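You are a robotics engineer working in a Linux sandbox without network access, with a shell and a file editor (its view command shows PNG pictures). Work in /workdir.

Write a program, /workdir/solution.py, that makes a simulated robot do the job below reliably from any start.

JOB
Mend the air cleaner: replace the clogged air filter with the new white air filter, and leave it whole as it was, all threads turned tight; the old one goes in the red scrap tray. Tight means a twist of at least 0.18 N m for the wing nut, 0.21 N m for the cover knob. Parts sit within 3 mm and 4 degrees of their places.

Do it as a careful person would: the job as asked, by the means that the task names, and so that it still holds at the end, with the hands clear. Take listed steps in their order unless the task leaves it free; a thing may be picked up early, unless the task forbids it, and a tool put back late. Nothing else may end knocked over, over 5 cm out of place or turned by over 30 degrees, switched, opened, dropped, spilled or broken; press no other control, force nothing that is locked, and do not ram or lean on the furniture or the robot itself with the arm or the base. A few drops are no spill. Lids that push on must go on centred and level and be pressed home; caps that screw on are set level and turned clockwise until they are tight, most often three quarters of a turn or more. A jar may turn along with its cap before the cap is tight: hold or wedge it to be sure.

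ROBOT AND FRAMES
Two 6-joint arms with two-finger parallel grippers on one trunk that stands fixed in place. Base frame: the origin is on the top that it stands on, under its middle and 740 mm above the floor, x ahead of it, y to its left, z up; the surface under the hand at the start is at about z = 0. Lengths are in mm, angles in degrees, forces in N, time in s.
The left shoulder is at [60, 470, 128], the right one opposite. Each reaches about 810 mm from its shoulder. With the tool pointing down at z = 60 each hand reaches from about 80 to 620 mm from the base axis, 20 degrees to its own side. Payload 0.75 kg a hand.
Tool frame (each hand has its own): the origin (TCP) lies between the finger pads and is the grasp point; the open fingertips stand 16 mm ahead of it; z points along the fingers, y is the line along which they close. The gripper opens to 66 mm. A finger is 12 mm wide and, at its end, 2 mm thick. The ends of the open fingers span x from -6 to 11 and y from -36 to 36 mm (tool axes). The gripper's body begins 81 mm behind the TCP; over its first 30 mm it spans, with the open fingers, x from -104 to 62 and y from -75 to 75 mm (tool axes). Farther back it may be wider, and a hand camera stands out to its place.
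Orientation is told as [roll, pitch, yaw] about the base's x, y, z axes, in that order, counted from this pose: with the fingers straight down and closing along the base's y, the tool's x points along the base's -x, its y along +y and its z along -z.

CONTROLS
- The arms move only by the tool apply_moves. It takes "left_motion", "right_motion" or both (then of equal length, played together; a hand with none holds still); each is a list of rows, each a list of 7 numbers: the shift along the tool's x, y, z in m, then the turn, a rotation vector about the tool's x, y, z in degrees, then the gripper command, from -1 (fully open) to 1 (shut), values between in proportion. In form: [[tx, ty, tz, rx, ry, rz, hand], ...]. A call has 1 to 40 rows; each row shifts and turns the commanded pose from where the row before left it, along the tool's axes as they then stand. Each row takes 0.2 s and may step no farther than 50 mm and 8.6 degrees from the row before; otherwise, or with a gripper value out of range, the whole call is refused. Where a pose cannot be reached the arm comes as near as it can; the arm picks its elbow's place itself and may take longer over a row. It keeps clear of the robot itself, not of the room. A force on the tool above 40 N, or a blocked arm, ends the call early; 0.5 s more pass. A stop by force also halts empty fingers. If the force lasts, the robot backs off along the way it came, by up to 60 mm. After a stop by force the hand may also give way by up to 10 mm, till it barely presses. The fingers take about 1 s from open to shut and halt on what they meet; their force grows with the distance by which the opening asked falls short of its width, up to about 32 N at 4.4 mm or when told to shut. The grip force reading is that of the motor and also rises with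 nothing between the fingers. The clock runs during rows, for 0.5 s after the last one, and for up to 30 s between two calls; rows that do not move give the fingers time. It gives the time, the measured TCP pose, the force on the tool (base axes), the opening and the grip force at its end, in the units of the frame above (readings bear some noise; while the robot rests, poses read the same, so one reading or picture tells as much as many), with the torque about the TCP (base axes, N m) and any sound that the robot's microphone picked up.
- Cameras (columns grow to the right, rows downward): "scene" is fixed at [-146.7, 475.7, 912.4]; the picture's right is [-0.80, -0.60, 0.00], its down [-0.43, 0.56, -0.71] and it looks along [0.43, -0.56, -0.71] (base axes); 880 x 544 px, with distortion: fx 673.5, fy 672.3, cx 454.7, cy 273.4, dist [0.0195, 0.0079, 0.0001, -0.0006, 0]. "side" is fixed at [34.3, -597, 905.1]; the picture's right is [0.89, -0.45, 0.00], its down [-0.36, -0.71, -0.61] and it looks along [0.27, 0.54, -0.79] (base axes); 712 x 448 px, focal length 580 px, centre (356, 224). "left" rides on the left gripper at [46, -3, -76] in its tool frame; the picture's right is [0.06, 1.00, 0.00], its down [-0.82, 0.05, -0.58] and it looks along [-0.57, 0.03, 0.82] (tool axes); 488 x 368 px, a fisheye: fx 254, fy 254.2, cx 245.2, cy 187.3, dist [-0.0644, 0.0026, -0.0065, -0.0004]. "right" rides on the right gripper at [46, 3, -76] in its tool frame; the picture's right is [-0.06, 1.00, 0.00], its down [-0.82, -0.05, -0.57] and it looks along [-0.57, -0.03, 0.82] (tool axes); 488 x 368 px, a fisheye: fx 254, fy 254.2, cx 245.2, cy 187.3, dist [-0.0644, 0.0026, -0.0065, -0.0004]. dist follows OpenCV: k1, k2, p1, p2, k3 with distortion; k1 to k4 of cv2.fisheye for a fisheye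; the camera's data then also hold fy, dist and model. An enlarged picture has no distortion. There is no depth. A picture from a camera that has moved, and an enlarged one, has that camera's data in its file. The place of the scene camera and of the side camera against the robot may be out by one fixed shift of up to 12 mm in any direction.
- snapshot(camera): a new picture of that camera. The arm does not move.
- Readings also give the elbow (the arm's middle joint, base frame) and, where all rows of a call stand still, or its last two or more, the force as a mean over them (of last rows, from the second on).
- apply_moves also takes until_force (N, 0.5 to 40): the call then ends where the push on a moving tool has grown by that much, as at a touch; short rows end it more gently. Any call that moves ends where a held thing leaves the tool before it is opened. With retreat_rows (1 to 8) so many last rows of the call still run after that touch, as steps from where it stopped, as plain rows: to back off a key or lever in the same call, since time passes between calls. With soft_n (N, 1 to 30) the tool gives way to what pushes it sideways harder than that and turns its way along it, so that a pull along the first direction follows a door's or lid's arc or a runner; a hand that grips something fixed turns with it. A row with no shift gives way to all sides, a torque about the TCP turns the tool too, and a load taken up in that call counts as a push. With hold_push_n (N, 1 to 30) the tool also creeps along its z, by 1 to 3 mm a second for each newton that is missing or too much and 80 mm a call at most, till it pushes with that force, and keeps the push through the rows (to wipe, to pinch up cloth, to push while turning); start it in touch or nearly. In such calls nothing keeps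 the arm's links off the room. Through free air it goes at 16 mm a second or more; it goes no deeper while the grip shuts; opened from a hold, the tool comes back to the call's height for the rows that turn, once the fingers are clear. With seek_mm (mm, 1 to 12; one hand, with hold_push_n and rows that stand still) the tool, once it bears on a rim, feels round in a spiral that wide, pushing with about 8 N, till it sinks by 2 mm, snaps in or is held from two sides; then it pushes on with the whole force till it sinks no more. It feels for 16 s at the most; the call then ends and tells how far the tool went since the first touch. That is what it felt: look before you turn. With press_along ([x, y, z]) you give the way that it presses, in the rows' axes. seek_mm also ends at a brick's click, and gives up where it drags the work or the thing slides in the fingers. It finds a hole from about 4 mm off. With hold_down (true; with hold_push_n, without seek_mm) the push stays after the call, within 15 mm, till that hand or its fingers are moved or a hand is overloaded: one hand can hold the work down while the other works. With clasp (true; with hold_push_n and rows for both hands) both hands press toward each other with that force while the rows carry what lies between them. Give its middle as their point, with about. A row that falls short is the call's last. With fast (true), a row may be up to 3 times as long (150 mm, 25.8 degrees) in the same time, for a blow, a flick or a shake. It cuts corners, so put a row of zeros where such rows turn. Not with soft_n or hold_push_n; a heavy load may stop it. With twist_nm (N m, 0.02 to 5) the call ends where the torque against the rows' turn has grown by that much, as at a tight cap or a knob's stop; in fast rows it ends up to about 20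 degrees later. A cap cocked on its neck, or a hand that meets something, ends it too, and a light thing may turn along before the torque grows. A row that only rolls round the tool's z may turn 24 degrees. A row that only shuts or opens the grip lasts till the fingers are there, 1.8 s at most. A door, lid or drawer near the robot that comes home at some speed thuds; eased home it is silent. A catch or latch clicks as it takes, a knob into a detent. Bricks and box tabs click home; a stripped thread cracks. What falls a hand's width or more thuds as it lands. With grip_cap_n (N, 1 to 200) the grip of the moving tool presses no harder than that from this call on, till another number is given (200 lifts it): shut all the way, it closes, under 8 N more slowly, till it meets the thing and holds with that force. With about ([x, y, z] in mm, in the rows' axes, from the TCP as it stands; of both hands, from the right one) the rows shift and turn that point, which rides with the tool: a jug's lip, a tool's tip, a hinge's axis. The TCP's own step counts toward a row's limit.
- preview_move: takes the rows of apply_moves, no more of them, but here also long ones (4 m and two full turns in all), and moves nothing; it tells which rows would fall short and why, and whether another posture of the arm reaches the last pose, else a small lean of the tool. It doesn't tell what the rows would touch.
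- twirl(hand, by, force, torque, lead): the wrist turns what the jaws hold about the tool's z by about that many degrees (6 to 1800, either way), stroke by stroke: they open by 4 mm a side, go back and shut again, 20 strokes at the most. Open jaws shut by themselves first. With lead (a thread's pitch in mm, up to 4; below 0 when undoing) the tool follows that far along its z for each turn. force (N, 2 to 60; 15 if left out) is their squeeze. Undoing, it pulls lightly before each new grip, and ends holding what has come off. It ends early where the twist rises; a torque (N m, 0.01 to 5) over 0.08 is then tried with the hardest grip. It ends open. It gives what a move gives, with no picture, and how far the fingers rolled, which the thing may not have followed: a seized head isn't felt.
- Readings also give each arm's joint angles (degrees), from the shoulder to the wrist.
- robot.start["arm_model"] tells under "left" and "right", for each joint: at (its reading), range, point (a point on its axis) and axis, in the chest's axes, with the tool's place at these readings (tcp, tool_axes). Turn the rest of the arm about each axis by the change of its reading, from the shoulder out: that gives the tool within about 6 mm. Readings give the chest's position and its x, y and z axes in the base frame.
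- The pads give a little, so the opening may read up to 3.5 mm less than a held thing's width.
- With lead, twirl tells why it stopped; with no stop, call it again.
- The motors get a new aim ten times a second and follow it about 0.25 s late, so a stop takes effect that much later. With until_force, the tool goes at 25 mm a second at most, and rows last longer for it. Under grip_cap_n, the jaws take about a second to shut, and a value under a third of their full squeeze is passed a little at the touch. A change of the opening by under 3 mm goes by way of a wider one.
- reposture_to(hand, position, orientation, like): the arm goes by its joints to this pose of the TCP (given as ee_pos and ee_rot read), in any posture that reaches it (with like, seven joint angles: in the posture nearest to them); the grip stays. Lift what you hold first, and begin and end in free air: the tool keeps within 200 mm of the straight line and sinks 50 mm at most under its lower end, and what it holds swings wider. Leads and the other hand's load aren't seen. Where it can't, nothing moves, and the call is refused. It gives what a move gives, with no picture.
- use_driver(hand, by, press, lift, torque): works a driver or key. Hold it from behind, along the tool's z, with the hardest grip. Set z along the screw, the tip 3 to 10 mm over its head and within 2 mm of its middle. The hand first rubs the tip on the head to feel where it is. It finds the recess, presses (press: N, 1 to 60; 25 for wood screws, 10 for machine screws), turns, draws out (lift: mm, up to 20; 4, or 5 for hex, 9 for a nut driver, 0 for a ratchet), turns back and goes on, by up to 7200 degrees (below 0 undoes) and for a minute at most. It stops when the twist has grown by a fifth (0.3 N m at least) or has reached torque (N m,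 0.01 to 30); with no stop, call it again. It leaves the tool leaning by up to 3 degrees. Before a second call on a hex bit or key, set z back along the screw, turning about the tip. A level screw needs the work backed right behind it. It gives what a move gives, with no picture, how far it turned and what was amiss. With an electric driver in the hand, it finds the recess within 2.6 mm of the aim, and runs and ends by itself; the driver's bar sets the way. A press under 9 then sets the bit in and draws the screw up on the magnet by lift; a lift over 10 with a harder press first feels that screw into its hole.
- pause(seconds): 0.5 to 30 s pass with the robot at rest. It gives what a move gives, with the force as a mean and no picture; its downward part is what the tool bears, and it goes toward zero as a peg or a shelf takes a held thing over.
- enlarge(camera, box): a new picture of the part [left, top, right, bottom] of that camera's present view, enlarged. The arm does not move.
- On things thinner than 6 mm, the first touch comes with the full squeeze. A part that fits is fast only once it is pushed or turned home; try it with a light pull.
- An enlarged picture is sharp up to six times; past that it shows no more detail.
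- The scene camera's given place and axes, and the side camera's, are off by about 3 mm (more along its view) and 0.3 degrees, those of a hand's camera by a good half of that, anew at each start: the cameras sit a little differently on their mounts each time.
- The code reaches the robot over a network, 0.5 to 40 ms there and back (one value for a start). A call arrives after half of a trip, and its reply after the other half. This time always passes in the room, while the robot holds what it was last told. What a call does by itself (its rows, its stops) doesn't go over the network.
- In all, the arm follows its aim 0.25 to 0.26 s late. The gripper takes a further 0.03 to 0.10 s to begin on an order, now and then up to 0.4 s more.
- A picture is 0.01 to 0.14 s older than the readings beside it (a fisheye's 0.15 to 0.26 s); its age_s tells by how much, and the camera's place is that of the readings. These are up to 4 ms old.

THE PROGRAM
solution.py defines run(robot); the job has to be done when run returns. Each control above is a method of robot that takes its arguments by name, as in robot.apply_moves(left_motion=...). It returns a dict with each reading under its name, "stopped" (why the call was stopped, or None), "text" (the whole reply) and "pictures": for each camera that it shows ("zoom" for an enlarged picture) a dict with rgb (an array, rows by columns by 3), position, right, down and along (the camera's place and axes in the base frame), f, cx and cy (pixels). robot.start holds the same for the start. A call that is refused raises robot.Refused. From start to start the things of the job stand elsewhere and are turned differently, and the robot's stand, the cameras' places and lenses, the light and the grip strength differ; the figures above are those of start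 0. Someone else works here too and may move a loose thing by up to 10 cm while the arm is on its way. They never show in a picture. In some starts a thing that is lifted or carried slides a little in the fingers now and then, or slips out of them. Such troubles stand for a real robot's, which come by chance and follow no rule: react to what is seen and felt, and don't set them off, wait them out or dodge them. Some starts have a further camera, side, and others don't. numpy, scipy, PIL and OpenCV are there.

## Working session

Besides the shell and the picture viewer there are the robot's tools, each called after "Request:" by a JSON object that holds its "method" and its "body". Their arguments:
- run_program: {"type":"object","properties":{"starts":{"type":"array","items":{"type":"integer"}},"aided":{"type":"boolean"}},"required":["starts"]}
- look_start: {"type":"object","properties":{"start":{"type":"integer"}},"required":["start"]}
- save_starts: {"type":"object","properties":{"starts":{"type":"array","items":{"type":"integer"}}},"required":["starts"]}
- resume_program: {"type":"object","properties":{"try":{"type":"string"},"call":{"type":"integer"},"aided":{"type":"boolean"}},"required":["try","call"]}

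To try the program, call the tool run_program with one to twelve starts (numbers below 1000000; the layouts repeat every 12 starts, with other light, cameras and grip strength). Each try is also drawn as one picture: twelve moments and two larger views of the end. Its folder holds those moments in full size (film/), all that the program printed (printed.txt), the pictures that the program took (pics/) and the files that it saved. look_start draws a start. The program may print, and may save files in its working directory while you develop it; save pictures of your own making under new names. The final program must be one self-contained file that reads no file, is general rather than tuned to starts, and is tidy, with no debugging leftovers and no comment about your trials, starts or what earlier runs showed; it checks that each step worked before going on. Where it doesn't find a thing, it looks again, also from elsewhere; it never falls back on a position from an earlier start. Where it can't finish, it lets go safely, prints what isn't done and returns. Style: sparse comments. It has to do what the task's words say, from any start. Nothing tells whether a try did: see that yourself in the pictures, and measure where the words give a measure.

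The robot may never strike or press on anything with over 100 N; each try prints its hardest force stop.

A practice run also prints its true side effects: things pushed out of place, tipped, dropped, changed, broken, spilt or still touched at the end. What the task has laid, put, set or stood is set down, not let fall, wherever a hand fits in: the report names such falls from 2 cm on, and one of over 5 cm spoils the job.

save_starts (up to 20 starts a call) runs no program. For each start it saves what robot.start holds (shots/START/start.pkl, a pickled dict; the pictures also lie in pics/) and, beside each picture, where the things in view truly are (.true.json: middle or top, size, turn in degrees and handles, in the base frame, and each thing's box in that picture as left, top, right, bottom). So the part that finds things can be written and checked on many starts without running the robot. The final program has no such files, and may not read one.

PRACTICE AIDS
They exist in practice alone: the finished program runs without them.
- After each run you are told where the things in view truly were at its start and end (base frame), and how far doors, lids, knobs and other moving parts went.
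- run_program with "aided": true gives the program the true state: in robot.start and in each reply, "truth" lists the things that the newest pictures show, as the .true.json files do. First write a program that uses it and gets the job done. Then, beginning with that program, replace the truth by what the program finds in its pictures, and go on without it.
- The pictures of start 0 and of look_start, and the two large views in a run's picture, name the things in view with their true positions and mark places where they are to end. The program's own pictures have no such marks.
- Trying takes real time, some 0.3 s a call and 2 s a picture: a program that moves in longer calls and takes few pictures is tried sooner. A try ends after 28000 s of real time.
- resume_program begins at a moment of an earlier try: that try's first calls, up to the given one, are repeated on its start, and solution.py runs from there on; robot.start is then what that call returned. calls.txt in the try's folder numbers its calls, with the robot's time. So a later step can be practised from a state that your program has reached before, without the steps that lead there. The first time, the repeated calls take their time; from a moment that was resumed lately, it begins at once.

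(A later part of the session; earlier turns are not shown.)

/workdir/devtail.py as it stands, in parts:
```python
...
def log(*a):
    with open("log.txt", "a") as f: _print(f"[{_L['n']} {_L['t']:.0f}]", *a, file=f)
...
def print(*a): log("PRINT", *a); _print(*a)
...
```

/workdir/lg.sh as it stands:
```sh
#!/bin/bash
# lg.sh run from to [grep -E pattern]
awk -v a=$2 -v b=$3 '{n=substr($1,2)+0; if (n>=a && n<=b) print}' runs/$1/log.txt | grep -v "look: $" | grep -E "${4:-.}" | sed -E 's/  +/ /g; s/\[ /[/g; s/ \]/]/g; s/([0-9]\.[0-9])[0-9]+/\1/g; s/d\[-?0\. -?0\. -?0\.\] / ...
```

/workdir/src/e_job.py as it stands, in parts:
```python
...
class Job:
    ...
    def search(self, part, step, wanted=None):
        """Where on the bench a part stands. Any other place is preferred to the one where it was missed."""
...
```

```bash
cd /workdir && W=210 ./lg.sh 028_start151 498 645 | cut -c1-210 | grep -v "l 5 d\[" | head -150
```

```text
[498 692] observe: err [3.9 1.4 3.6 -1.2 0.9 -0.0] q90
[498 692] inspect: filter plate [-0.3 0.7 122.4] tilt [-0.0 0.2] yaw -0.5 q90 
[498 692] PRINT filter plate: 1.0 mm off its seat
[498 692] > install wing nut
[498 692] > fetch left wing nut
[498 692] > pick_up left wing nut
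[498 692] > sight left wing nut
[499 693] l 2 d[1.6 -5.9 -48.1] r-2 p[263.2,15.1,249.7] q6 114.9 F[-3.6,11.8,-6.4] T-2 w65.6 
[500 695] l 7 r142 p[262.7,13.3,250.2] q6 -26.1 F[1.8,-2.9,1.9] T-2 w65.6 
[501 696] l 7 d[226.8 -86.2 -29.0] r-5 p[178.3,240.5,266.9] q6 -24.2 F[1.7,-4.7,2.2] T3 w65.6 
[502 698] l 4 d[10.8 -6.6 129.3] p[174.3,249.1,140.7] q6 -23.9 F[0.3,-0.5,3.0] T1 w65.6 
[503 701] l 12 d[4.3 -2.6 51.6] {'until_force': np.float64(11.0)} p[175.4,251.9,88.1] q6 -23.9 F[0.1,-1.6,3.1] T6 w65.6 
[503 701] feel: False z 91.7
[505 702] spot: wing nut [179.3 251.2 1.1] tilt [-0.0 -0.5] yaw -90.2 q92 
[509 708] approach: miss [0.4 -0.9 -0.1 -0.2 -0.0 -0.0] lag [15.8 -8.7 -21.5 -2.9 -0.7 -0.1]
[510 710] feel: False z 22.7
[511 710] l 1 p[174.1,248.6,18.3] q6 -24.8 F[0.2,-0.8,4.9] T1 w13.9 
[512 712] l 3 d[-0.5 0.5 -19.9] p[171.9,253.7,32.2] q6 -24.9 F[-0.9,1.7,-4.8] T-5 w13.9 
[512 712] > put_on wing nut
[513 714] l 9 d[1.9 1.8 -208.9] p[172.9,244.1,236.7] q6 -25.9 F[0.0,0.1,-3.5] T4 w13.9 
[514 716] l 7 r-139 p[172.9,244.1,242.0] q6 113.0 F[0.0,-1.3,-0.3] T1 w13.9 
[515 719] l 11 d[108.2 -225.9 5.1] r4 p[264.7,10.2,229.2] q6 110.7 F[-5.1,11.8,-5.7] T-2 w13.9 
[516 720] l 2 d[0.2 1.3 32.7] p[264.8,10.1,185.8] q6 110.8 F[6.2,-15.1,3.8] T2 w13.9 
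[518 721] look: in hand [2.4 -0.1 19.7] tilt [-0.9 0.3] yaw -179.9 q92 
[518 721] observe: err [4.0 1.1 3.3 -1.1 0.7 0.] q93 held [2.4 -11.0 169.4] tilt [-0.5 -2.4] yaw 44.7
[520 724] l 6 d[-5.5 7.9 -10.1] p[264.4,23.8,184.5] q6 110.3 F[5.3,-10.1,7.5] T-1 w13.4 
[521 726] l 6 d[1.8 0.0 -7.9] p[265.2,22.9,193.2] q6 110.3 F[6.7,-9.7,8.2] T-2 w13.4 
[523 729] approach: miss [1.0 0.0 0.4 0.0 0.1 0.1] lag [12.4 0.6 -1.1 -3.8 -0.8 -0.0]
[525 730] look: in hand [2.4 -0.1 19.7] tilt [-0.9 0.3] yaw -179.9 q38 (wide) 
[525 730] observe: err [4.0 1.2 3.5 -1.2 0.8 0.0] q90 held [-1.0 -0.1 179.2] tilt [-0.1 0.1] yaw 44.8
[530 738] approach: miss [0.7 0.4 0.1 0.0 -0.0 0.] lag [13.4 0.6 -4.0 -3.3 -1.0 0.0]
[532 739] look: in hand [2.4 -0.1 19.7] tilt [-0.9 0.3] yaw -179.9 q38 (wide) 
[532 739] observe: err [4.2 1.2 3.3 -1.1 0.8 0.0] q90 held [-0.4 -0.8 179.1] tilt [-0. 0.1] yaw 44.9
[536 746] approach: miss [0.4 0.1 0.5 0.1 0.0 0.3] lag [12.7 1.2 -1.6 -3.6 -0.8 0.0]
[538 747] look: in hand [2.4 -0.1 19.7] tilt [-0.9 0.3] yaw -179.9 q38 (wide) 
[538 747] observe: err [4.1 1.4 3.5 -1.2 0.8 0.0] q91 held [-0.5 -0.0 179.2] tilt [-0.0 0.2] yaw 44.5
[539 749] l 13 d[-1.4 2.6 56.4] {'until_force': np.float64(6.2)} p[261.4,23.8,197.1] q6 109.9 F[-4.8,9.5,-4.4] T1 w13.4 STOP4 the force on the tool changed by as much as was asked
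[540 750] l 13 d[-1.5 2.6 58.1] {'until_force': np.float64(5.7)} p[260.7,24.9,195.7] q6 110.0 F[-4.3,8.8,-5.0] T-1 w13.4 STOP3 the force on the tool changed by as much as was asked
[541 751] l 13 d[-1.4 2.6 56.7] {'until_force': np.float64(5.5)} p[260.2,24.2,196.7] q6 110.1 F[-4.9,9.4,-4.7] T-2 w13.4 STOP3 the force on the tool changed by as much as was asked
[542 752] l 13 d[-1.5 2.6 57.7] {'until_force': np.float64(5.8)} p[259.9,24.9,196.7] q6 110.1 F[-4.3,10.8,-3.9] T0 w13.4 STOP3 the force on the tool changed by as much as was asked
[542 752] feel: True z 200.3 foot 180.5
[543 753] l 1 d[-0.0 -0.6 -6.2] p[260.6,23.4,202.9] q6 110.1 F[-5.1,11.3,-4.5] T-1 w13.4 
[547 759] approach: miss [0.0 -0.0 0.7 -0.1 -0.1 0.4] lag [13.0 0.6 -5.8 -3.3 -0.8 0.0]
[549 760] look: in hand [2.4 -0.1 19.7] tilt [-0.9 0.3] yaw -179.9 q36 (wide) 
[549 760] observe: err [4.0 1.4 3.2 -1.1 0.8 0.0] q91 held [0.1 0.4 178.2] tilt [0.1 -0.2] yaw 44.6
[550 762] l 13 d[-1.1 2.1 56.4] {'until_force': np.float64(6.4)} p[262.3,23.9,196.4] q6 109.9 F[-4.1,10.7,-4.7] T1 w13.4 STOP3 the force on the tool changed by as much as was asked
[551 763] l 13 d[-1.2 2.2 58.1] {'until_force': np.float64(6.3)} p[262.0,24.4,196.2] q6 109.9 F[-4.8,10.6,-5.2] T1 w13.4 STOP3 the force on the tool changed by as much as was asked
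[551 763] feel: True z 199.5 foot 179.7
[552 763] l 1 d[0.1 -0.3 -6.4] p[262.4,23.8,201.6] q6 109.9 F[-4.6,9.8,-5.5] T0 w13.4 
[558 772] approach: miss [-1.1 0.2 -0.9 -0.0 0.0 -0.2] lag [12.4 1.2 -5.2 -3.7 -0.8 -0.1]
[560 774] look: in hand [2.4 -0.1 19.7] tilt [-0.9 0.3] yaw -179.9 q38 (wide) 
[560 774] observe: err [4.1 1.2 3.3 -1.2 0.8 0.0] q89 held [3.1 -0.3 180.1] tilt [0. -0.1] yaw 45.1
[567 785] approach: miss [-0.7 -0.0 -1.8 0.1 0.1 -0.1] lag [11.7 2.0 -2.7 -3.9 -1.0 -0.0]
[569 786] look: in hand [2.4 -0.1 19.7] tilt [-0.9 0.3] yaw -179.9 q39 (wide) 
[569 786] observe: err [4.2 1.1 3.4 -1.2 0.8 0.0] q89 held [2.7 0.0 181.2] tilt [-0.1 0.1] yaw 45.1
[573 792] approach: miss [0.0 -0.5 1.0 -0.0 -0.0 0.1] lag [11.1 0.4 -0.2 -4.0 -1.0 0.1]
[575 794] look: in hand [2.4 -0.1 19.7] tilt [-0.9 0.3] yaw -179.9 q34 (wide) 
[575 794] observe: err [4.0 1.2 3.5 -1.2 0.8 0.0] q89 held [1.5 0.7 178.3] tilt [0.0 -0.0] yaw 44.8
[579 800] approach: miss [0.4 0.2 -0.1 0.0 -0.1 0.1] lag [12.0 -0.2 -4.5 -3.6 -1.1 0.2]
[581 801] look: in hand [2.4 -0.1 19.7] tilt [-0.9 0.3] yaw -179.9 q39 (wide) 
[581 801] observe: err [4.2 1.3 3.3 -1.1 0.8 0.0] q91 held [1.6 -0.0 179.3] tilt [0.0 -0.0] yaw 44.8
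[582 803] l 13 d[-1.3 2.7 56.4] {'until_force': np.float64(6.5)} p[263.8,23.2,195.4] q6 110.0 F[-4.6,10.3,-4.7] T-1 w13.2 STOP3 the force on the tool changed by as much as was asked
[582 803] feel: True z 198.8 foot 179.1
[583 804] l 1 d[0. -0.2 -5.2] p[263.5,23.6,199.7] q6 110.0 F[-4.1,10.0,-5.4] T-4 w13.2 
[588 811] approach: miss [-0.0 0.1 0.4 -0.1 -0.0 -0.0] lag [11.4 -0.1 -3.5 -3.6 -0.8 -0.2]
[590 812] look: in hand [2.4 -0.1 19.7] tilt [-0.9 0.3] yaw -179.9 q42 (wide) 
[590 812] observe: err [3.8 1.2 3.3 -1.1 0.8 0.0] q91 held [-2.4 -0.0 178.9] tilt [0.0 -0.0] yaw 44.9
[591 814] l 13 d[-1.4 2.5 56.4] {'until_force': np.float64(6.2)} p[257.9,22.5,196.5] q6 110.5 F[-4.4,9.5,-4.0] T1 w13.2 STOP3 the force on the tool changed by as much as was asked
[592 815] l 13 d[-1.4 2.5 57.5] {'until_force': np.float64(5.8)} p[256.2,22.4,193.9] q6 110.5 F[-3.4,9.5,-4.4] T-3 w13.2 STOP3 the force on the tool changed by as much as was asked
[593 816] l 13 d[-1.3 2.4 54.9] {'until_force': np.float64(5.6)} p[255.1,22.4,192.8] q6 110.6 F[-3.5,9.7,-4.9] T-4 w12.8 STOP3 the force on the tool changed by as much as was asked
[594 818] l 12 d[-1.3 2.4 53.8] {'until_force': np.float64(5.3)} p[255.2,22.8,192.0] q6 110.6 F[-4.6,8.9,-3.5] T0 w12.8 STOP3 the force on the tool changed by as much as was asked
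[594 818] feel: True z 195.3 foot 175.6
[595 818] l 1 d[-0.1 -0.4 -6.5] p[256.8,22.6,199.2] q6 110.5 F[-4.9,10.5,-4.9] T-5 w12.8 
[598 823] approach: miss [-0.0 0.3 -0.1 -0.1 -0.1 -0.2] lag [11.4 -0.2 -3.0 -3.4 -1.0 0.0]
[600 824] look: in hand [4.8 -1.5 20.7] tilt [-9.5 2.5] yaw 160.8 q92 (wide) 
[600 824] observe: err [4.0 1.5 3.2 -1.2 0.8 0.0] q91 held [0.4 2.5 177.8] tilt [-5.3 -7.2] yaw 64.5
[601 827] l 8 d[-3.4 -1.7 -0.8] r19 p[266.0,23.6,193.3] q6 88.1 F[4.3,-7.7,3.7] T0 w12.8 
[605 833] approach: miss [0.8 0.4 0.0 0.0 0.0 0.1] lag [11.5 1.6 7.0 -4.4 -1.3 0.0]
[607 834] look: in hand [4.9 -1.5 20.7] tilt [-9.7 2.7] yaw 160.5 q92 
[607 834] observe: err [4.7 1.2 3.7 -1.1 0.8 0.1] q93 held [-0.1 1.3 180.0] tilt [-0.2 -0.0] yaw 45.2
[612 842] approach: miss [0.2 -0.4 1.5 -0.0 -0.0 0.0] lag [10.7 0.5 4.7 -4.3 -1.2 -0.0]
[614 843] look: in hand [4.9 -1.5 20.6] tilt [-9.7 2.7] yaw 160.3 q90 
[614 843] observe: err [4.5 1.2 3.8 -1.1 0.9 0.1] q93 held [-0.6 2.5 178.1] tilt [0.1 -0.0] yaw 45.1
[621 853] approach: miss [-0.2 0.3 -1.3 0.1 -0.0 0.0] lag [10.7 -0.7 -0.9 -3.5 -1.0 0.0]
[623 854] look: in hand [4.9 -1.6 20.7] tilt [-9.7 2.7] yaw 160.0 q93 
[623 854] observe: err [4.5 1.1 3.6 -1.0 0.8 0.0] q94 held [0.1 1.6 180.4] tilt [-0.0 0.0] yaw 45.0
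[624 856] l 13 d[-9.1 3.7 55.6] {'until_force': np.float64(5.7)} p[264.4,24.2,179.4] q6 86.9 F[0.8,-2.6,-1.5] T5 w12.8 STOP4 the force on the tool changed by as much as was asked
[625 857] l 9 d[-6.2 2.5 37.8] {'until_force': np.float64(5.0)} p[264.2,24.2,175.2] q6 86.8 F[2.0,-5.1,0.2] T2 w12.8 STOP2 the force on the tool changed by as much as was asked
[626 858] l 8 d[-5.5 2.3 33.6] {'until_force': np.float64(5.0)} p[264.2,24.2,170.9] q6 86.7 F[2.2,-6.1,0.2] T1 w12.8 STOP2 the force on the tool changed by as much as was asked
[627 859] l 7 d[-4.8 2.0 29.4] {'until_force': np.float64(5.0)} p[264.4,24.3,167.7] q6 86.6 F[1.7,-3.3,0.1] T2 w12.5 STOP2 the force on the tool changed by as much as was asked
[628 860] l 7 d[-4.3 1.7 26.2] {'until_force': np.float64(5.0)} p[264.3,24.4,163.9] q6 86.6 F[1.3,-2.4,-1.1] T0 w12.5 STOP2 the force on the tool changed by as much as was asked
[629 861] l 6 d[-3.7 1.5 22.5] {'until_force': np.float64(5.0)} p[264.4,23.9,163.4] q6 86.6 F[4.9,-6.4,3.5] T-2 w12.5 STOP2 the force on the tool changed by as much as was asked
[629 861] feel: True z 167.1 foot 146.3
[630 862] l 2 d[6.0 -2.1 -36.7] p[265.1,22.5,175.5] q6 87.3 F[-4.3,5.5,-34.0] T8 w5.5 
[630 862] PRINT Trying again: the wing nut slipped
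[632 864] l 1 p[263.8,22.6,190.1] q6 87.3 F[1.1,-0.9,-3.6] T3 w45.3 
[633 865] l 3 d[4.0 -1.6 -24.6] p[263.5,23.0,226.2] q6 88.2 F[-4.4,9.6,-5.6] T3 w45.3 
[633 865] > locate left wing nut
[634 867] l 4 d[3.2 0.4 27.8] r-20 p[259.4,19.4,198.1] q6 110.8 F[3.0,-6.4,4.0] T-5 w66.0 
[636 868] observe: err [3.8 1.4 3.4 -1.1 0.8 0.0] q89
[636 868] inspect: wing nut [-0.0 -0.1 142.8] tilt [-0.1 0.3] yaw 50.8 q92 
[636 868] > install wing nut
[637 869] l 1 d[-0.3 -0.5 1.9] p[259.7,19.3,197.0] q6 110.9 F[2.3,-6.6,4.0] T-1 w66.0 
[639 870] observe: err [3.8 1.2 3.7 -1.1 0.8 0.0] q91
[639 870] inspect: wing nut [0. -0.0 142.5] tilt [-0.1 0.4] yaw 50.8 q92 
[641 873] l 6 d[0.7 -0.0 -7.] p[260.6,21.2,178.6] q6 116.6 F[5.5,-13.4,3.6] T-3 w46.0 
[642 875] approach: miss [-0.1 0.5 -0.1 0.0 0.1 -0.2] lag [11.1 -0.3 5.9 -4.6 -1.4 0.0]
[643 876] feel: False z 163.7
[644 877] l 1 p[262.3,22.5,160.1] q6 116.7 F[3.4,-9.1,1.6] T5 w13.9 
[645 878] l 1 d[-0.0 0.1 1.9] p[262.2,22.8,160.0] q6 116.8 F[4.5,-11.3,3.7] T3 w13.9 
```

```bash
cd /workdir && python3 sv.py z 028_start151 518 525 575 600
```

```text
(no output)
```

View /workdir/pics/m.png

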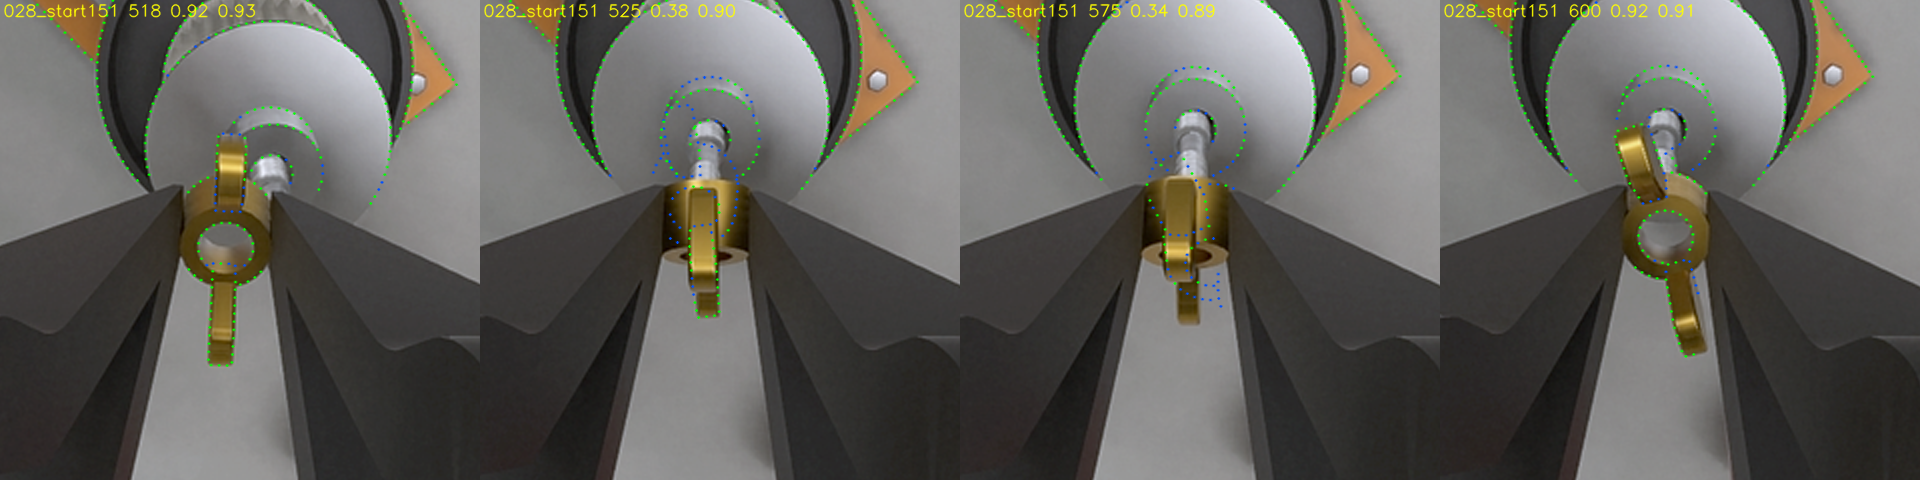

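```bash
cd /workdir && W=210 ./lg.sh 028_start151 486 524 | cut -c1-210; python3 - <<'E'
import re,glob,numpy as np
for f in sorted(glob.glob('/workdir/runs/02[058]_start*/log.txt')):
    L=open(f).read().split('\n'); out=[]
    for i,l in enumerate(L):
        if '> put_on' in l:
            for m in L[i:i+25]:
                g=re.search(r'held \[\s*(\S+)\s+(\S+)\s+(\S+?)\s*\]',m)
                if g: out.append(f"{float(g[3])-197.5:.0f}"); break
    print(f.split('/')[-2],out)
E
```

```text
[486 676] l 5 d[-0.0 0.3 4.9] p[264.3,16.8,194.9] q6 110.8 F[4.8,-9.9,3.6] T-1 w20.7 
[487 678] l 5 d[-1.4 4.9 -0.2] p[262.5,20.8,190.1] q6 110.8 F[6.3,-13.1,4.1] T0 w20.7 
[488 679] l 5 d[0.3 0.2 -3.3] p[261.3,20.1,194.8] q6 110.9 F[5.3,-12.3,3.0] T-1 w20.7 
[489 681] l 5 d[-0.6 0.2 -0.0] p[261.7,21.2,194.3] q6 110.8 F[6.1,-13.9,3.8] T-2 w20.7 
[489 681] approach: miss [0.0 -0.2 0.5 0.0 -0.0 -0.0] lag [15.5 -1.3 6.3 -5.9 -2.1 2.2]
[491 682] look: in hand [1.0 0.8 19.] tilt [-0.2 0.4] yaw -134.7 q97 
[491 682] observe: err [4.1 1.5 3.6 -1.2 0.7 0.0] q96 held [-0.1 0.3 179.0] tilt [0. 0.0] yaw -0.1
[492 686] l 15 d[-1.4 5.9 69.2] {'until_force': np.float64(6.6)} p[261.5,22.3,139.0] q6 111.2 F[-2.1,5.3,-5.3] T2 w20.7 STOP15 the force on the tool changed by as much as was asked
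[493 687] l 4 d[-0.2 1.2 14.0] {'until_force': np.float64(5.0)} p[261.5,22.3,138.7] q6 111.2 F[-1.2,0.6,-2.9] T-1 w20.7 STOP3 the force on the tool changed by as much as was asked
[493 687] feel: True z 142.4 foot 123.4
[494 688] l 1 p[261.4,23.5,138.9] q6 111.2 F[-0.6,2.2,-1.2] T1 w39.6 
[495 689] l 4 d[0.6 -2.5 -29.8] p[261.7,21.8,169.2] q6 111.2 F[-3.7,9.2,-3.7] T0 w39.6 
[496 691] l 1 d[2.1 -2.7 -31.4] r-2 p[261.1,19.2,201.7] q6 112.9 F[-4.9,9.0,-4.3] T0 w65.6 
[498 692] observe: err [3.9 1.4 3.6 -1.2 0.9 -0.0] q90
[498 692] inspect: filter plate [-0.3 0.7 122.4] tilt [-0.0 0.2] yaw -0.5 q90 
[498 692] PRINT filter plate: 1.0 mm off its seat
[498 692] > install wing nut
[498 692] > fetch left wing nut
[498 692] > pick_up left wing nut
[498 692] > sight left wing nut
[499 693] l 2 d[1.6 -5.9 -48.1] r-2 p[263.2,15.1,249.7] q6 114.9 F[-3.6,11.8,-6.4] T-2 w65.6 
[500 695] l 7 r142 p[262.7,13.3,250.2] q6 -26.1 F[1.8,-2.9,1.9] T-2 w65.6 
[501 696] l 7 d[226.8 -86.2 -29.0] r-5 p[178.3,240.5,266.9] q6 -24.2 F[1.7,-4.7,2.2] T3 w65.6 
[502 698] l 4 d[10.8 -6.6 129.3] p[174.3,249.1,140.7] q6 -23.9 F[0.3,-0.5,3.0] T1 w65.6 
[503 701] l 12 d[4.3 -2.6 51.6] {'until_force': np.float64(11.0)} p[175.4,251.9,88.1] q6 -23.9 F[0.1,-1.6,3.1] T6 w65.6 
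[503 701] feel: False z 91.7
[505 702] spot: wing nut [179.3 251.2 1.1] tilt [-0.0 -0.5] yaw -90.2 q92 
[506 703] l 5 d[1.4 -1.6 22.9] p[175.5,253.3,65.1] q6 -24.0 F[1.1,-0.4,2.9] T6 w45.5 
[507 705] l 5 d[-4.0 -1.3 28.] r2 p[175.3,249.4,36.6] q6 -25.7 F[1.0,-1.6,3.2] T2 w45.5 
[508 706] l 5 d[-1.1 0.0 -0.5] p[175.5,248.2,38.4] q6 -25.3 F[0.9,-1.0,3.3] T4 w45.5 
[509 708] l 5 d[-0.2 -0.0 0.6] p[174.9,248.8,37.6] q6 -25.1 F[0.7,0.4,3.8] T4 w45.5 
[509 708] approach: miss [0.4 -0.9 -0.1 -0.2 -0.0 -0.0] lag [15.8 -8.7 -21.5 -2.9 -0.7 -0.1]
[510 710] l 5 d[0.5 -0.5 19.0] {'until_force': np.float64(8.0)} p[174.2,248.5,19.1] q6 -24.8 F[0.1,-0.5,4.0] T5 w45.5 
[510 710] feel: False z 22.7
[511 710] l 1 p[174.1,248.6,18.3] q6 -24.8 F[0.2,-0.8,4.9] T1 w13.9 
[512 712] l 3 d[-0.5 0.5 -19.9] p[171.9,253.7,32.2] q6 -24.9 F[-0.9,1.7,-4.8] T-5 w13.9 
[512 712] > put_on wing nut
[513 714] l 9 d[1.9 1.8 -208.9] p[172.9,244.1,236.7] q6 -25.9 F[0.0,0.1,-3.5] T4 w13.9 
[514 716] l 7 r-139 p[172.9,244.1,242.0] q6 113.0 F[0.0,-1.3,-0.3] T1 w13.9 
[515 719] l 11 d[108.2 -225.9 5.1] r4 p[264.7,10.2,229.2] q6 110.7 F[-5.1,11.8,-5.7] T-2 w13.9 
[516 720] l 2 d[0.2 1.3 32.7] p[264.8,10.1,185.8] q6 110.8 F[6.2,-15.1,3.8] T2 w13.9 
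[518 721] look: in hand [2.4 -0.1 19.7] tilt [-0.9 0.3] yaw -179.9 q92 
[518 721] observe: err [4.0 1.1 3.3 -1.1 0.7 0.] q93 held [2.4 -11.0 169.4] tilt [-0.5 -2.4] yaw 44.7
[519 722] l 5 d[-1.7 2.1 18.7] p[264.4,12.0,186.1] q6 110.2 F[5.2,-11.1,15.2] T-3 w13.9 
[520 724] l 6 d[-5.5 7.9 -10.1] p[264.4,23.8,184.5] q6 110.3 F[5.3,-10.1,7.5] T-1 w13.4 
[521 726] l 6 d[1.8 0.0 -7.9] p[265.2,22.9,193.2] q6 110.3 F[6.7,-9.7,8.2] T-2 w13.4 
[522 727] l 5 d[1.6 0.9 -1.9] p[261.5,20.6,195.4] q6 110.4 F[5.0,-9.8,8.8] T2 w13.4 
[523 729] l 5 d[-1.2 0.2 -0.4] p[261.5,22.0,195.5] q6 110.3 F[5.0,-10.9,6.6] T-2 w13.4 
[523 729] approach: miss [1.0 0.0 0.4 0.0 0.1 0.1] lag [12.4 0.6 -1.1 -3.8 -0.8 -0.0]
020_start120 ['-3', '-4', '-2', '-0', '-1']
020_start121 ['-7', '-8', '1', '-0', '-2']
020_start122 ['-11', '-7', '-3', '0', '-3']
020_start123 ['-8', '-4', '-2', '-7', '-8']
020_start124 ['-5', '0', '-3', '-1', '0']
020_start125 ['-3', '-4', '-6', '2', '1']
020_start126 ['-15', '-10', '-9', '1', '-13']
020_start127 ['-10', '-16', '-15', '-1', '-11']
020_start128 ['1', '-4', '-4', '1', '-1']
020_start129 ['1', '-6', '-2', '-0', '0']
020_start130 ['-16', '-12', '-10', '2', '-12']
020_start131 ['-9', '-4', '5', '-5', '-5']
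025_start132 ['-4', '-1', '1', '-3', '1']
025_start133 ['-9', '-9', '-10', '-2', '-2']
025_start134 ['-11', '-3', '-8', '2', '-2']
025_start135 ['-9', '-10', '-12', '-6', '-7']
025_start136 ['-2', '-5', '-6', '1', '0']
025_start137 ['-6', '-3', '-6', '3', '1']
025_start138 ['-6', '-11', '-10', '6', '-13']
025_start139 ['-13', '-12', '-10', '6', '-11']
025_start140 ['-4', '-5', '-9', '0', '1']
025_start141 ['-4', '-9', '-7', '1', '-3']
025_start142 ['-13', '-14', '-12', '0', '-9']
025_start143 ['-10', '1', '-2', '-7', '-1']
028_start144 ['-5', '-2', '1', '-0', '0']
028_start145 ['-10', '-10', '-7', '-4', '-7']
028_start146 ['-6', '-12', '-7', '1', '-5']
028_start147 ['-15', '-13', '-6', '-9', '-7']
028_start148 []
028_start149 ['-7', '-10', '-3', '5', '-3']
028_start150 ['-6', '-13', '-11', '-3', '-12']
028_start151 ['-10', '-18', '-28', '2', '-12']
028_start152 ['-2', '-7', '-2', '-1', '-0']
028_start153 ['-3', '-3', '-3', '-2', '1']
028_start154 ['-15', '-14', '-14', '-2', '-13']
028_start155 ['1', '-3', '-2', '-9', '-4']
```

```bash
cd /workdir && W=200 ./lg.sh 028_start151 0 500 "approach|STOP|stopped|> (put_on|take_off|pick_up|set_down)" | sed -E 's/miss \[[^]]*\] //; s/F\[[^]]*\]//; s/the force on the tool changed by as much as was asked/F/; s/np.float64//' | cut -c1-150 | awk '/approach/ {if (n++%2==0) print; next} {print}' | head -130
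```

```text
[26 23] > take_off cover knob
[37 39] approach: lag [-2.8 0.8 11.2 -1.5 -0.1 -0.1]
[66 86] approach: lag [-2.3 0.9 1.7 -0.7 0.3 0.1]
[89 124] approach: lag [-2.4 0.8 5.5 -0.9 0.0 0.1]
[115 165] approach: lag [-1.6 0.0 -2.4 -0.4 0.3 0.0]
[119 169] > set_down left 
[129 186] l 12 d[-1.1 1.1 49.9] {'until_force': (5.0)} p[132.2,177.8,17.3] q6 -116.0  T-2 w26.4 STOP7 F
[130 187] l 7 d[-0.6 0.6 28.4] {'until_force': (5.0)} p[132.1,178.7,17.2] q6 -116.1  T6 w26.4 STOP3 F
[132 189] > take_off cover
[142 204] approach: lag [-1.8 1.1 8.4 -1.5 -0.2 -0.1]
[147 211] > set_down left 
[157 226] approach: lag [0.8 -13.3 -5.6 -4.0 -1.3 0.1]
[158 228] l 12 d[3.0 0.6 49.9] {'until_force': (5.0)} p[345.8,220.0,88.3] q6 -2.9  T-3 w49.5 STOP6 F
[159 229] l 8 d[1.8 0.4 31.0] {'until_force': (5.0)} p[345.6,220.2,88.3] q6 -2.9  T-2 w49.5 STOP3 F
[161 231] > take_off wing nut
[183 264] approach: lag [0.0 -9.6 9.6 -4.3 -1.2 0.2]
[200 289] approach: lag [0.0 -10.4 11.8 -4.6 -1.5 0.3]
[223 322] approach: lag [0.6 -10.8 8.5 -4.5 -1.2 0.2]
[238 344] approach: lag [-0.4 -11.4 8.0 -4.5 -1.4 0.2]
[278 401] approach: lag [-0.1 -11.4 6.0 -4.6 -1.5 0.2]
[291 418] > set_down left 
[301 434] approach: lag [1.1 -19.7 -16.4 -3.9 -1.1 0.3]
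[302 436] l 12 d[1.9 -1.8 49.9] {'until_force': (5.0)} p[176.3,247.5,17.3] q6 -24.8  T3 w14.1 STOP7 F
[303 437] l 8 d[1.2 -1.1 30.3] {'until_force': (5.0)} p[175.9,248.0,17.3] q6 -24.8  T2 w14.1 STOP2 F
[305 440] > take_off filter plate
[321 462] > set_down left 
[331 477] approach: lag [3.2 -19.3 12.0 -3.7 -1.5 0.2]
[332 479] l 12 d[3.1 -0.9 49.8] {'until_force': (5.0)} p[413.4,120.2,17.2] q6 -14.8  T4 w20.9 STOP7 F
[333 480] l 7 d[1.8 -0.5 29.3] {'until_force': (5.0)} p[414.4,119.3,17.2] q6 -14.7  T1 w20.9 STOP4 F
[335 482] > take_off clogged filter
[346 498] approach: lag [0.0 -13.7 12.9 -5.0 -1.7 0.1]
[360 517] > set_down left 
[370 530] l 12 d[1.4 -2.9 49.8] {'until_force': (5.0)} p[273.1,400.3,47.7] q6 -68.7  T1 w51.3 STOP7 F
[371 531] l 7 d[0.8 -1.5 26.8] {'until_force': (5.0)} p[273.5,400.8,47.4] q6 -68.1  T3 w51.3 STOP2 F
[386 544] > pick_up left new filter
[398 560] approach: lag [1.7 -18.7 15.4 -4.2 -1.3 0.1]
[402 565] > put_on new filter
[422 595] approach: lag [0.9 -14.1 21.6 -3.9 -1.4 0.0]
[432 606] l 7 d[-0.6 2.4 28.8] {'until_force': (5.0)} p[263.1,24.4,114.2] q6 109.2  T-2 w52.8 STOP6 F
[433 607] l 5 d[-0.3 1.2 15.2] {'until_force': (5.0)} p[263.0,24.5,114.4] q6 109.3  T-3 w52.8 STOP3 F
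[438 612] > pick_up left filter plate
[439 613] NOTE left hand out of reach,approached as far as the arm can: row 2 (row 2: the arm is stretched; short by 4.0 mm and 0.0 degrees)
[449 628] approach: lag [19.2 -11.6 -4.5 -3.7 -1.5 2.2]
[452 632] > put_on filter plate
[472 660] approach: lag [17.6 -6.0 3.8 -4.6 -1.4 2.1]
[482 672] l 15 d[-0.8 4.0 69.3] {'until_force': (6.6)} p[261.4,21.9,154.9] q6 110.8  T-2 w20.7 STOP8 F
[483 673] l 8 d[-0.3 1.8 31.6] {'until_force': (5.0)} p[261.5,21.8,150.1] q6 111.0  T1 w20.7 STOP2 F
[484 674] l 7 d[-0.3 1.5 26.8] {'until_force': (5.0)} p[261.5,22.1,149.5] q6 111.0  T0 w20.7 STOP2 F
[489 681] approach: lag [15.5 -1.3 6.3 -5.9 -2.1 2.2]
[492 686] l 15 d[-1.4 5.9 69.2] {'until_force': (6.6)} p[261.5,22.3,139.0] q6 111.2  T2 w20.7 STOP15 F
[493 687] l 4 d[-0.2 1.2 14.0] {'until_force': (5.0)} p[261.5,22.3,138.7] q6 111.2  T-1 w20.7 STOP3 F
[498 692] > pick_up left wing nut
```

```bash
cd /workdir && grep -h "stopped in row" runs/028_start151/log.txt | sed -E 's/.*stopped in row [0-9]+//' | sort | uniq -c; grep -n -i "now the measured\|commanded" runs/028_start151/calls.txt | head -3; head -c 1500 runs/028_start151/calls.txt; ls runs/028_start151
```

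```text
     38  (left hand): the force on the tool changed by as much as was asked; the commanded pose now lies on the row's line, as far along as the tool got 
      2  (left hand): the torque grew by the amount asked; the commanded pose is now the measured one 
1 0.2 s snapshot
2 4.2 s enlarge
3 4.3 s snapshot
4 5.1 s enlarge
5 5.2 s snapshot
6 6.0 s enlarge
7 7.0 s apply_moves
8 9.1 s apply_moves
9 10.0 s apply_moves
10 11.2 s pause
11 11.2 s enlarge
12 11.5 s snapshot
13 12.5 s apply_moves
14 14.2 s apply_moves
15 14.9 s apply_moves
16 15.8 s apply_moves
17 16.9 s pause
18 16.9 s enlarge
19 17.2 s snapshot
20 18.0 s apply_moves
21 20.7 s apply_moves
22 21.4 s apply_moves
23 22.1 s apply_moves
24 23.2 s pause
25 23.2 s enlarge
26 23.6 s snapshot
27 24.4 s apply_moves
28 27.1 s apply_moves
29 28.0 s apply_moves
30 28.7 s apply_moves
31 29.8 s pause
32 29.8 s enlarge
33 33.0 s apply_moves
34 34.5 s apply_moves
35 36.2 s apply_moves
36 37.7 s apply_moves
37 39.2 s apply_moves
38 40.9 s apply_moves
39 41.8 s apply_moves
40 42.7 s apply_moves
41 43.8 s apply_moves
42 47.1 s apply_moves
43 48.9 s apply_moves
44 50.0 s pause
45 50.0 s enlarge
46 53.5 s apply_moves
47 55.0 s apply_moves
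48 56.5 s apply_moves
49 58.0 s apply_moves
50 59.5 s apply_moves
51 60.6 s apply_moves
52 64.0 s apply_moves
53 65.3 s apply_moves
54 66.4 s pause
55 66.4 s enlarge
56 69.8 s apply_moves
57 70.7 s apply_moves
58 74.2 s apply_moves
59 75.5 s apply_moves
60 76.7 s pause
61 76.7 s enlarge
62 80.1 s apply_moves
63 81.6 s apply_moves
64 83.1 s apply_moves
65 84.6 s apply_moves
66 86.1 s apply_moves
67 87.2 s apply_moves
68 90.5 s apply_moves
69 91.5 s apply_moves
70 92.6 s pause
71 92.6 s enlarge
72 96.0 s apply_moves
73 97.5 s apply_moves
74 99.0 s apply_movescalls.txt
film
film.png
fits
log.txt
pics
printed.txt
solution.py
states
```

```bash
cd /workdir && W=230 ./lg.sh 028_start151 142 158 | cut -c1-230; W=230 ./lg.sh 028_start151 433 449 | cut -c1-260;  grep -h NOTE runs/02[058]*/log.txt | sed -E 's/^\[[^]]*\] //; s/[0-9.]+/N/g' | sort | uniq -c | sort -rn | head
```

```text
[142 204] l 5 d[-0.8 -0.3 0.2] p[262.0,22.0,179.6] q6 110.5 F[5.6,-11.6,4.0] T-2 w65.6 
[142 204] approach: miss [0.0 0.0 -0.8 0.0 -0.0 -0.1] lag [-1.8 1.1 8.4 -1.5 -0.2 -0.1]
[143 205] l 6 d[0.1 0.4 20.8] {'until_force': np.float64(8.0)} p[261.8,22.7,158.4] q6 110.5 F[4.3,-11.3,2.2] T-3 w65.6 
[143 205] feel: False z 162.2
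[144 207] l 1 p[261.7,22.8,158.5] q6 110.5 F[4.9,-9.1,0.9] T3 w49.5 
[145 207] l 1 d[-0.0 -0.0 -4.] p[261.6,23.1,158.7] q6 110.5 F[1.4,-3.1,-4.2] T-3 w49.5 
[146 209] l 4 d[-0.0 -0.1 -10.] {'until_force': np.float64(13.0)} p[261.5,22.9,168.8] q6 110.5 F[1.3,-1.3,-5.4] T-2 w49.5 
[146 209] feel: False z 172.6 foot 82.8
[147 211] l 11 d[-0.7 -2.0 -107.6] p[260.0,23.4,287.6] q6 110.1 F[-1.9,5.5,-2.4] T-1 w49.5 
[147 211] free_place: [350. 220. 0.]
[147 211] > set_down left 
[148 212] l 1 d[0.3 2.0 -16.1] p[260.3,22.9,294.4] q6 109.9 F[-1.0,3.0,-1.0] T-3 w49.5 
[148 212] NOTE left hand out of reach,approached as far as the arm can: row 1 (row 1: joint 5 at its end (1 is at the shoulder); short by 11.0 mm and 4.0 degrees)
[149 214] l 5 r114 p[261.6,20.2,285.1] q6 -4.0 F[-0.2,1.8,-3.4] T0 w49.5 
[150 216] l 9 d[119.2 174.7 -8.2] r-25 p[354.2,211.9,300.9] q6 -3.6 F[6.2,-6.0,4.3] T0 w49.5 
[151 218] l 5 d[1.5 -0.5 109.9] p[346.0,222.5,194.0] q6 -3.3 F[7.0,-6.1,1.8] T1 w49.5 
[152 221] l 13 d[0.7 -0.2 55.2] {'until_force': np.float64(11.0)} p[344.5,227.5,145.7] q6 -3.3 F[1.4,-0.7,2.8] T0 w49.5 
[153 222] l 3 d[0.1 -0.0 6.9] {'until_force': np.float64(11.0)} p[343.6,228.4,138.6] q6 -3.3 F[1.1,-1.2,2.8] T-3 w49.5 
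[153 222] feel: False z 142.4 foot 52.8
[155 223] look: in hand [1.3 1.3 89.8] tilt [-0.0 -0.3] yaw -134.9 q98 
[156 225] l 5 d[0.6 -0.8 15.9] p[344.6,231.1,122.7] q6 -3.2 F[1.0,-1.1,2.6] T1 w49.5 
[157 226] l 5 d[-10.4 -7.6 14.8] p[346.6,218.9,107.2] q6 -2.9 F[1.4,-0.7,2.6] T-3 w49.5 
[157 226] approach: miss [0.4 -1.3 0.8 0.0 0.1 0.1] lag [0.8 -13.3 -5.6 -4.0 -1.3 0.1]
[158 228] l 12 d[3.0 0.6 49.9] {'until_force': np.float64(5.0)} p[345.8,220.0,88.3] q6 -2.9 F[0.2,0.3,0.0] T-3 w49.5 STOP6 the force on the tool changed by as much as was asked
[433 607] l 5 d[-0.3 1.2 15.2] {'until_force': np.float64(5.0)} p[263.0,24.5,114.4] q6 109.3 F[-1.9,4.1,-3.4] T-3 w52.8 STOP3 the force on the tool changed by as much as was asked
[433 607] feel: True z 117.5 foot 73.5
[434 609] l 1 p[263.7,23.9,114.2] q6 109.2 F[0.6,-1.9,0.3] T2 w66.0 
[435 610] l 3 d[0.7 -2.4 -29.8] p[262.3,25.9,135.9] q6 109.2 F[-0.8,2.0,-4.2] T-8 w66.0 
[436 611] l 3 d[5.8 -6.4 -79.0] r-1 p[263.5,16.5,224.7] q6 110.0 F[-3.7,10.7,-5.2] T0 w66.0 
[438 612] observe: err [4.1 1.6 3.5 -1.2 0.7 -0.0] q91
[438 612] inspect: new filter [-0.1 0.3 73.0] tilt [-0.2 -0.0] yaw -45.3 q99 
[438 612] PRINT new filter: 1.1 mm off its seat
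[438 612] > install filter plate
[438 612] > fetch left filter plate
[438 612] > pick_up left filter plate
[438 612] > sight left filter plate
[439 613] l 2 d[1.6 -9.1 -47.3] p[266.3,7.9,270.4] q6 110.3 F[-1.5,5.0,-1.8] T-3 w66.0 
[439 613] NOTE left hand out of reach,approached as far as the arm can: row 2 (row 2: the arm is stretched; short by 4.0 mm and 0.0 degrees)
[440 615] l 6 r125 p[266.8,5.4,259.0] q6 -14.7 F[3.9,-9.8,2.2] T5 w66.0 
[441 617] l 6 d[50.3 173.9 -0.8] r-20 p[401.6,100.3,271.0] q6 -15.3 F[-3.8,3.5,-2.6] T-1 w66.0 
[441 617] NOTE left hand out of reach,approached as far as the arm can: row 6 (row 6: the arm is stretched; short by 19.0 mm and 2.0 degrees)
[442 618] l 4 d[11.7 -0.9 129.4] p[396.6,108.6,134.5] q6 -15.1 F[7.8,-9.5,0.6] T-2 w66.0 
[443 621] l 12 d[4.1 -0.2 51.6] {'until_force': np.float64(11.0)} p[395.5,111.8,95.2] q6 -15.3 F[1.4,-1.2,3.2] T-1 w66.0 
[444 622] l 4 d[1. -0.0 12.4] {'until_force': np.float64(11.0)} p[395.7,113.5,82.9] q6 -15.3 F[0.6,-1.9,2.4] T-1 w66.0 
[444 622] feel: False z 86.4
[446 623] spot: filter plate [417.1 122.2 0.4] tilt [0.3 0.3] yaw -103.9 q95 
[447 625] l 5 d[1.5 -0.3 16.2] r-1 p[396.4,115.2,66.6] q6 -14.0 F[1.9,-1.4,3.5] T0 w40.0 
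[448 627] l 6 d[-3.5 16.6 35.1] r-2 p[412.6,121.3,31.1] q6 -13.3 F[1.0,-1.8,3.0] T2 w40.0 
[449 628] l 5 d[-1.9 -0.1 -0.4] p[413.7,118.5,31.7] q6 -12.4 F[1.8,-1.6,3.4] T2 w40.0 
[449 628] approach: miss [0.2 0.4 0.1 0.0 0.1 -0.3] lag [19.2 -11.6 -4.5 -3.7 -1.5 2.2]
      3 NOTE left hand out of reach, approached as far as the arm can: row N (row N: the arm is stretched; short by N mm and N degrees)
      3 NOTE left hand out of reach, approached as far as the arm can: row N (row N: joint N at its end (N is at the shoulder); short by N mm and N degrees)
      3 NOTE heard: thud
      1 NOTE right hand out of reach, approached as far as the arm can: row N (row N: the arm can't take that pose from this posture; short by N mm and N degrees)
```

```bash
cd /workdir && grep -H "PRINT Trying\|PRINT Stopped\|thud" runs/*/log.txt | sed 's/runs.//; s/.log.txt//' | awk -F: '{print}' | grep -v "did not get round the filter plate" | tail -50; python3 - <<'E'
import re,glob,collections,numpy as np
Q=collections.defaultdict(list); F=collections.defaultdict(list)
for f in sorted(glob.glob('/workdir/runs/02[058]_start*/log.txt')):
    cur=None; on=False
    for l in open(f):
        m=re.search(r'> (take_off|put_on|pick_up (?:left|right)) (.*)',l)
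        if m: cur=m[2].strip(); on=m[1]=='put_on'
        m=re.search(r'in hand .* q(\d+)',l)
        if m: Q[cur].append(int(m[1]))
        m=re.search(r'feel: True .* foot (\S+)',l)
        if m and on: F[cur].append(float(m[1]))
for k,v in Q.items(): print(k,len(v),sorted(v)[:14])
for k,v in F.items(): print(k,len(v),np.percentile(v,[0,10,50,90]),sorted(v)[-8:])
E
```

```text
017_start11:[355 489] PRINT Trying again: the right hand was stopped
017_start11:[356 491] PRINT Trying again: the right hand was stopped
017_start11:[434 597] PRINT Trying again: the fingers did not get round the new filter
017_start11:[467 642] PRINT Trying again: the right hand was stopped
017_start11:[468 643] PRINT Trying again: the right hand was stopped
017_start11:[469 645] PRINT Trying again: the right hand was stopped
017_start11:[471 647] PRINT Trying again: the right hand was stopped
017_start2:[504 666] PRINT Trying again: the new filter is out of the right hand's reach
017_start2:[526 700] PRINT Trying again: something is in the left hand's way
017_start7:[130 183] PRINT Trying again: the cover slipped
017_start7:[146 203] PRINT Trying again: the fingers did not get round the cover
017_start7:[155 213] PRINT Trying again: the fingers did not get round the cover
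017_start7:[163 222] PRINT Trying again: the fingers did not get round the cover
017_start7:[173 234] PRINT Trying again: the fingers did not get round the cover
017_start7:[180 241] PRINT Trying again: the fingers did not get round the cover
017_start7:[180 241] PRINT Stopped: too many tries went wrong.
019_start108:[311 436] PRINT Trying again: the filter plate slipped
019_start111:[191 277] PRINT Trying again: the fingers missed the wing nut
019_start111:[485 662] PRINT Trying again: something is in the left hand's way
019_start111:[493 671] PRINT Trying again: something is in the left hand's way
019_start111:[498 676] PRINT Trying again: something is in the left hand's way
019_start112:[634 884] PRINT Trying again: the right hand was stopped
019_start115:[142 202] PRINT Trying again: something is in the left hand's way
019_start115:[304 436] PRINT Trying again: the left hand was stopped
019_start115:[345 490] PRINT Trying again: the left hand was stopped
019_start118:[313 432] PRINT Trying again: something is in the left hand's way
019_start118:[419 570] PRINT Trying again: the fingers missed the new filter
020_start120:[458 635] PRINT Trying again: the filter plate slipped
020_start127:[289 417] PRINT Trying again: the left hand was stopped
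020_start127:[468 659] PRINT Trying again: the filter plate slipped
020_start129:[300 402] NOTE heard: thud
020_start129:[300 402] PRINT Trying again: the filter plate slipped
020_start130:[614 853] PRINT Trying again: the fingers missed the wing nut
022_start111:[441 630] PRINT Trying again: the new filter does not go onto the stud
022_start111:[523 745] PRINT Trying again: the new filter does not go onto the stud
022_start111:[595 846] PRINT Trying again: the new filter does not go onto the stud
022_start111:[645 924] PRINT Trying again: the new filter does not go onto the stud
022_start111:[683 975] NOTE heard: thud
022_start111:[683 975] PRINT Trying again: the new filter slipped
022_start115:[697 993] PRINT Trying again: the cover does not go onto the stud
022_start121:[450 622] PRINT Trying again: the fingers did not get round the new filter
022_start129:[449 612] PRINT Trying again: the filter plate slipped
025_start136:[288 396] NOTE heard: thud
025_start136:[288 396] PRINT Trying again: the filter plate slipped
028_start145:[337 473] PRINT Trying again: the filter plate slipped
028_start145:[475 671] PRINT Trying again: the new filter slipped
028_start148:[317 441] NOTE heard: thud
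028_start148:[317 441] PRINT Trying again: the filter plate slipped
028_start148:[373 510] PRINT Stopped: too many tries went wrong.
028_start151:[630 862] PRINT Trying again: the wing nut slipped
cover knob 135 [79, 82, 84, 84, 85, 86, 86, 86, 86, 87, 87, 87, 87, 88]
cover 195 [84, 84, 85, 85, 86, 86, 86, 86, 87, 87, 87, 87, 87, 87]
wing nut 151 [34, 36, 38, 38, 38, 38, 39, 39, 42, 79, 81, 81, 81, 82]
filter plate 144 [83, 84, 84, 85, 86, 86, 87, 87, 87, 87, 88, 88, 88, 88]
clogged filter 95 [74, 75, 76, 77, 78, 78, 79, 80, 80, 80, 80, 81, 81, 81]
new filter 135 [64, 68, 68, 68, 68, 68, 69, 69, 69, 69, 70, 70, 71, 71]
new filter 34 [72.3  72.33 72.85 73.47] [73.3, 73.3, 73.4, 73.4, 73.5, 73.7, 74.0, 74.1]
filter plate 37 [121.4  122.2  122.5  123.52] [123.1, 123.1, 123.3, 123.4, 123.7, 124.1, 124.5, 134.2]
wing nut 40 [141.9  142.4  143.   149.41] [144.4, 144.6, 146.3, 146.5, 175.6, 179.1, 179.7, 180.5]
cover 35 [71.8  72.14 72.5  73.56] [73.1, 73.2, 73.2, 73.5, 73.6, 74.0, 74.0, 74.4]
cover knob 35 [166.4  166.5  166.8  167.16] [167.0, 167.1, 167.1, 167.1, 167.2, 167.3, 168.0, 168.6]
```

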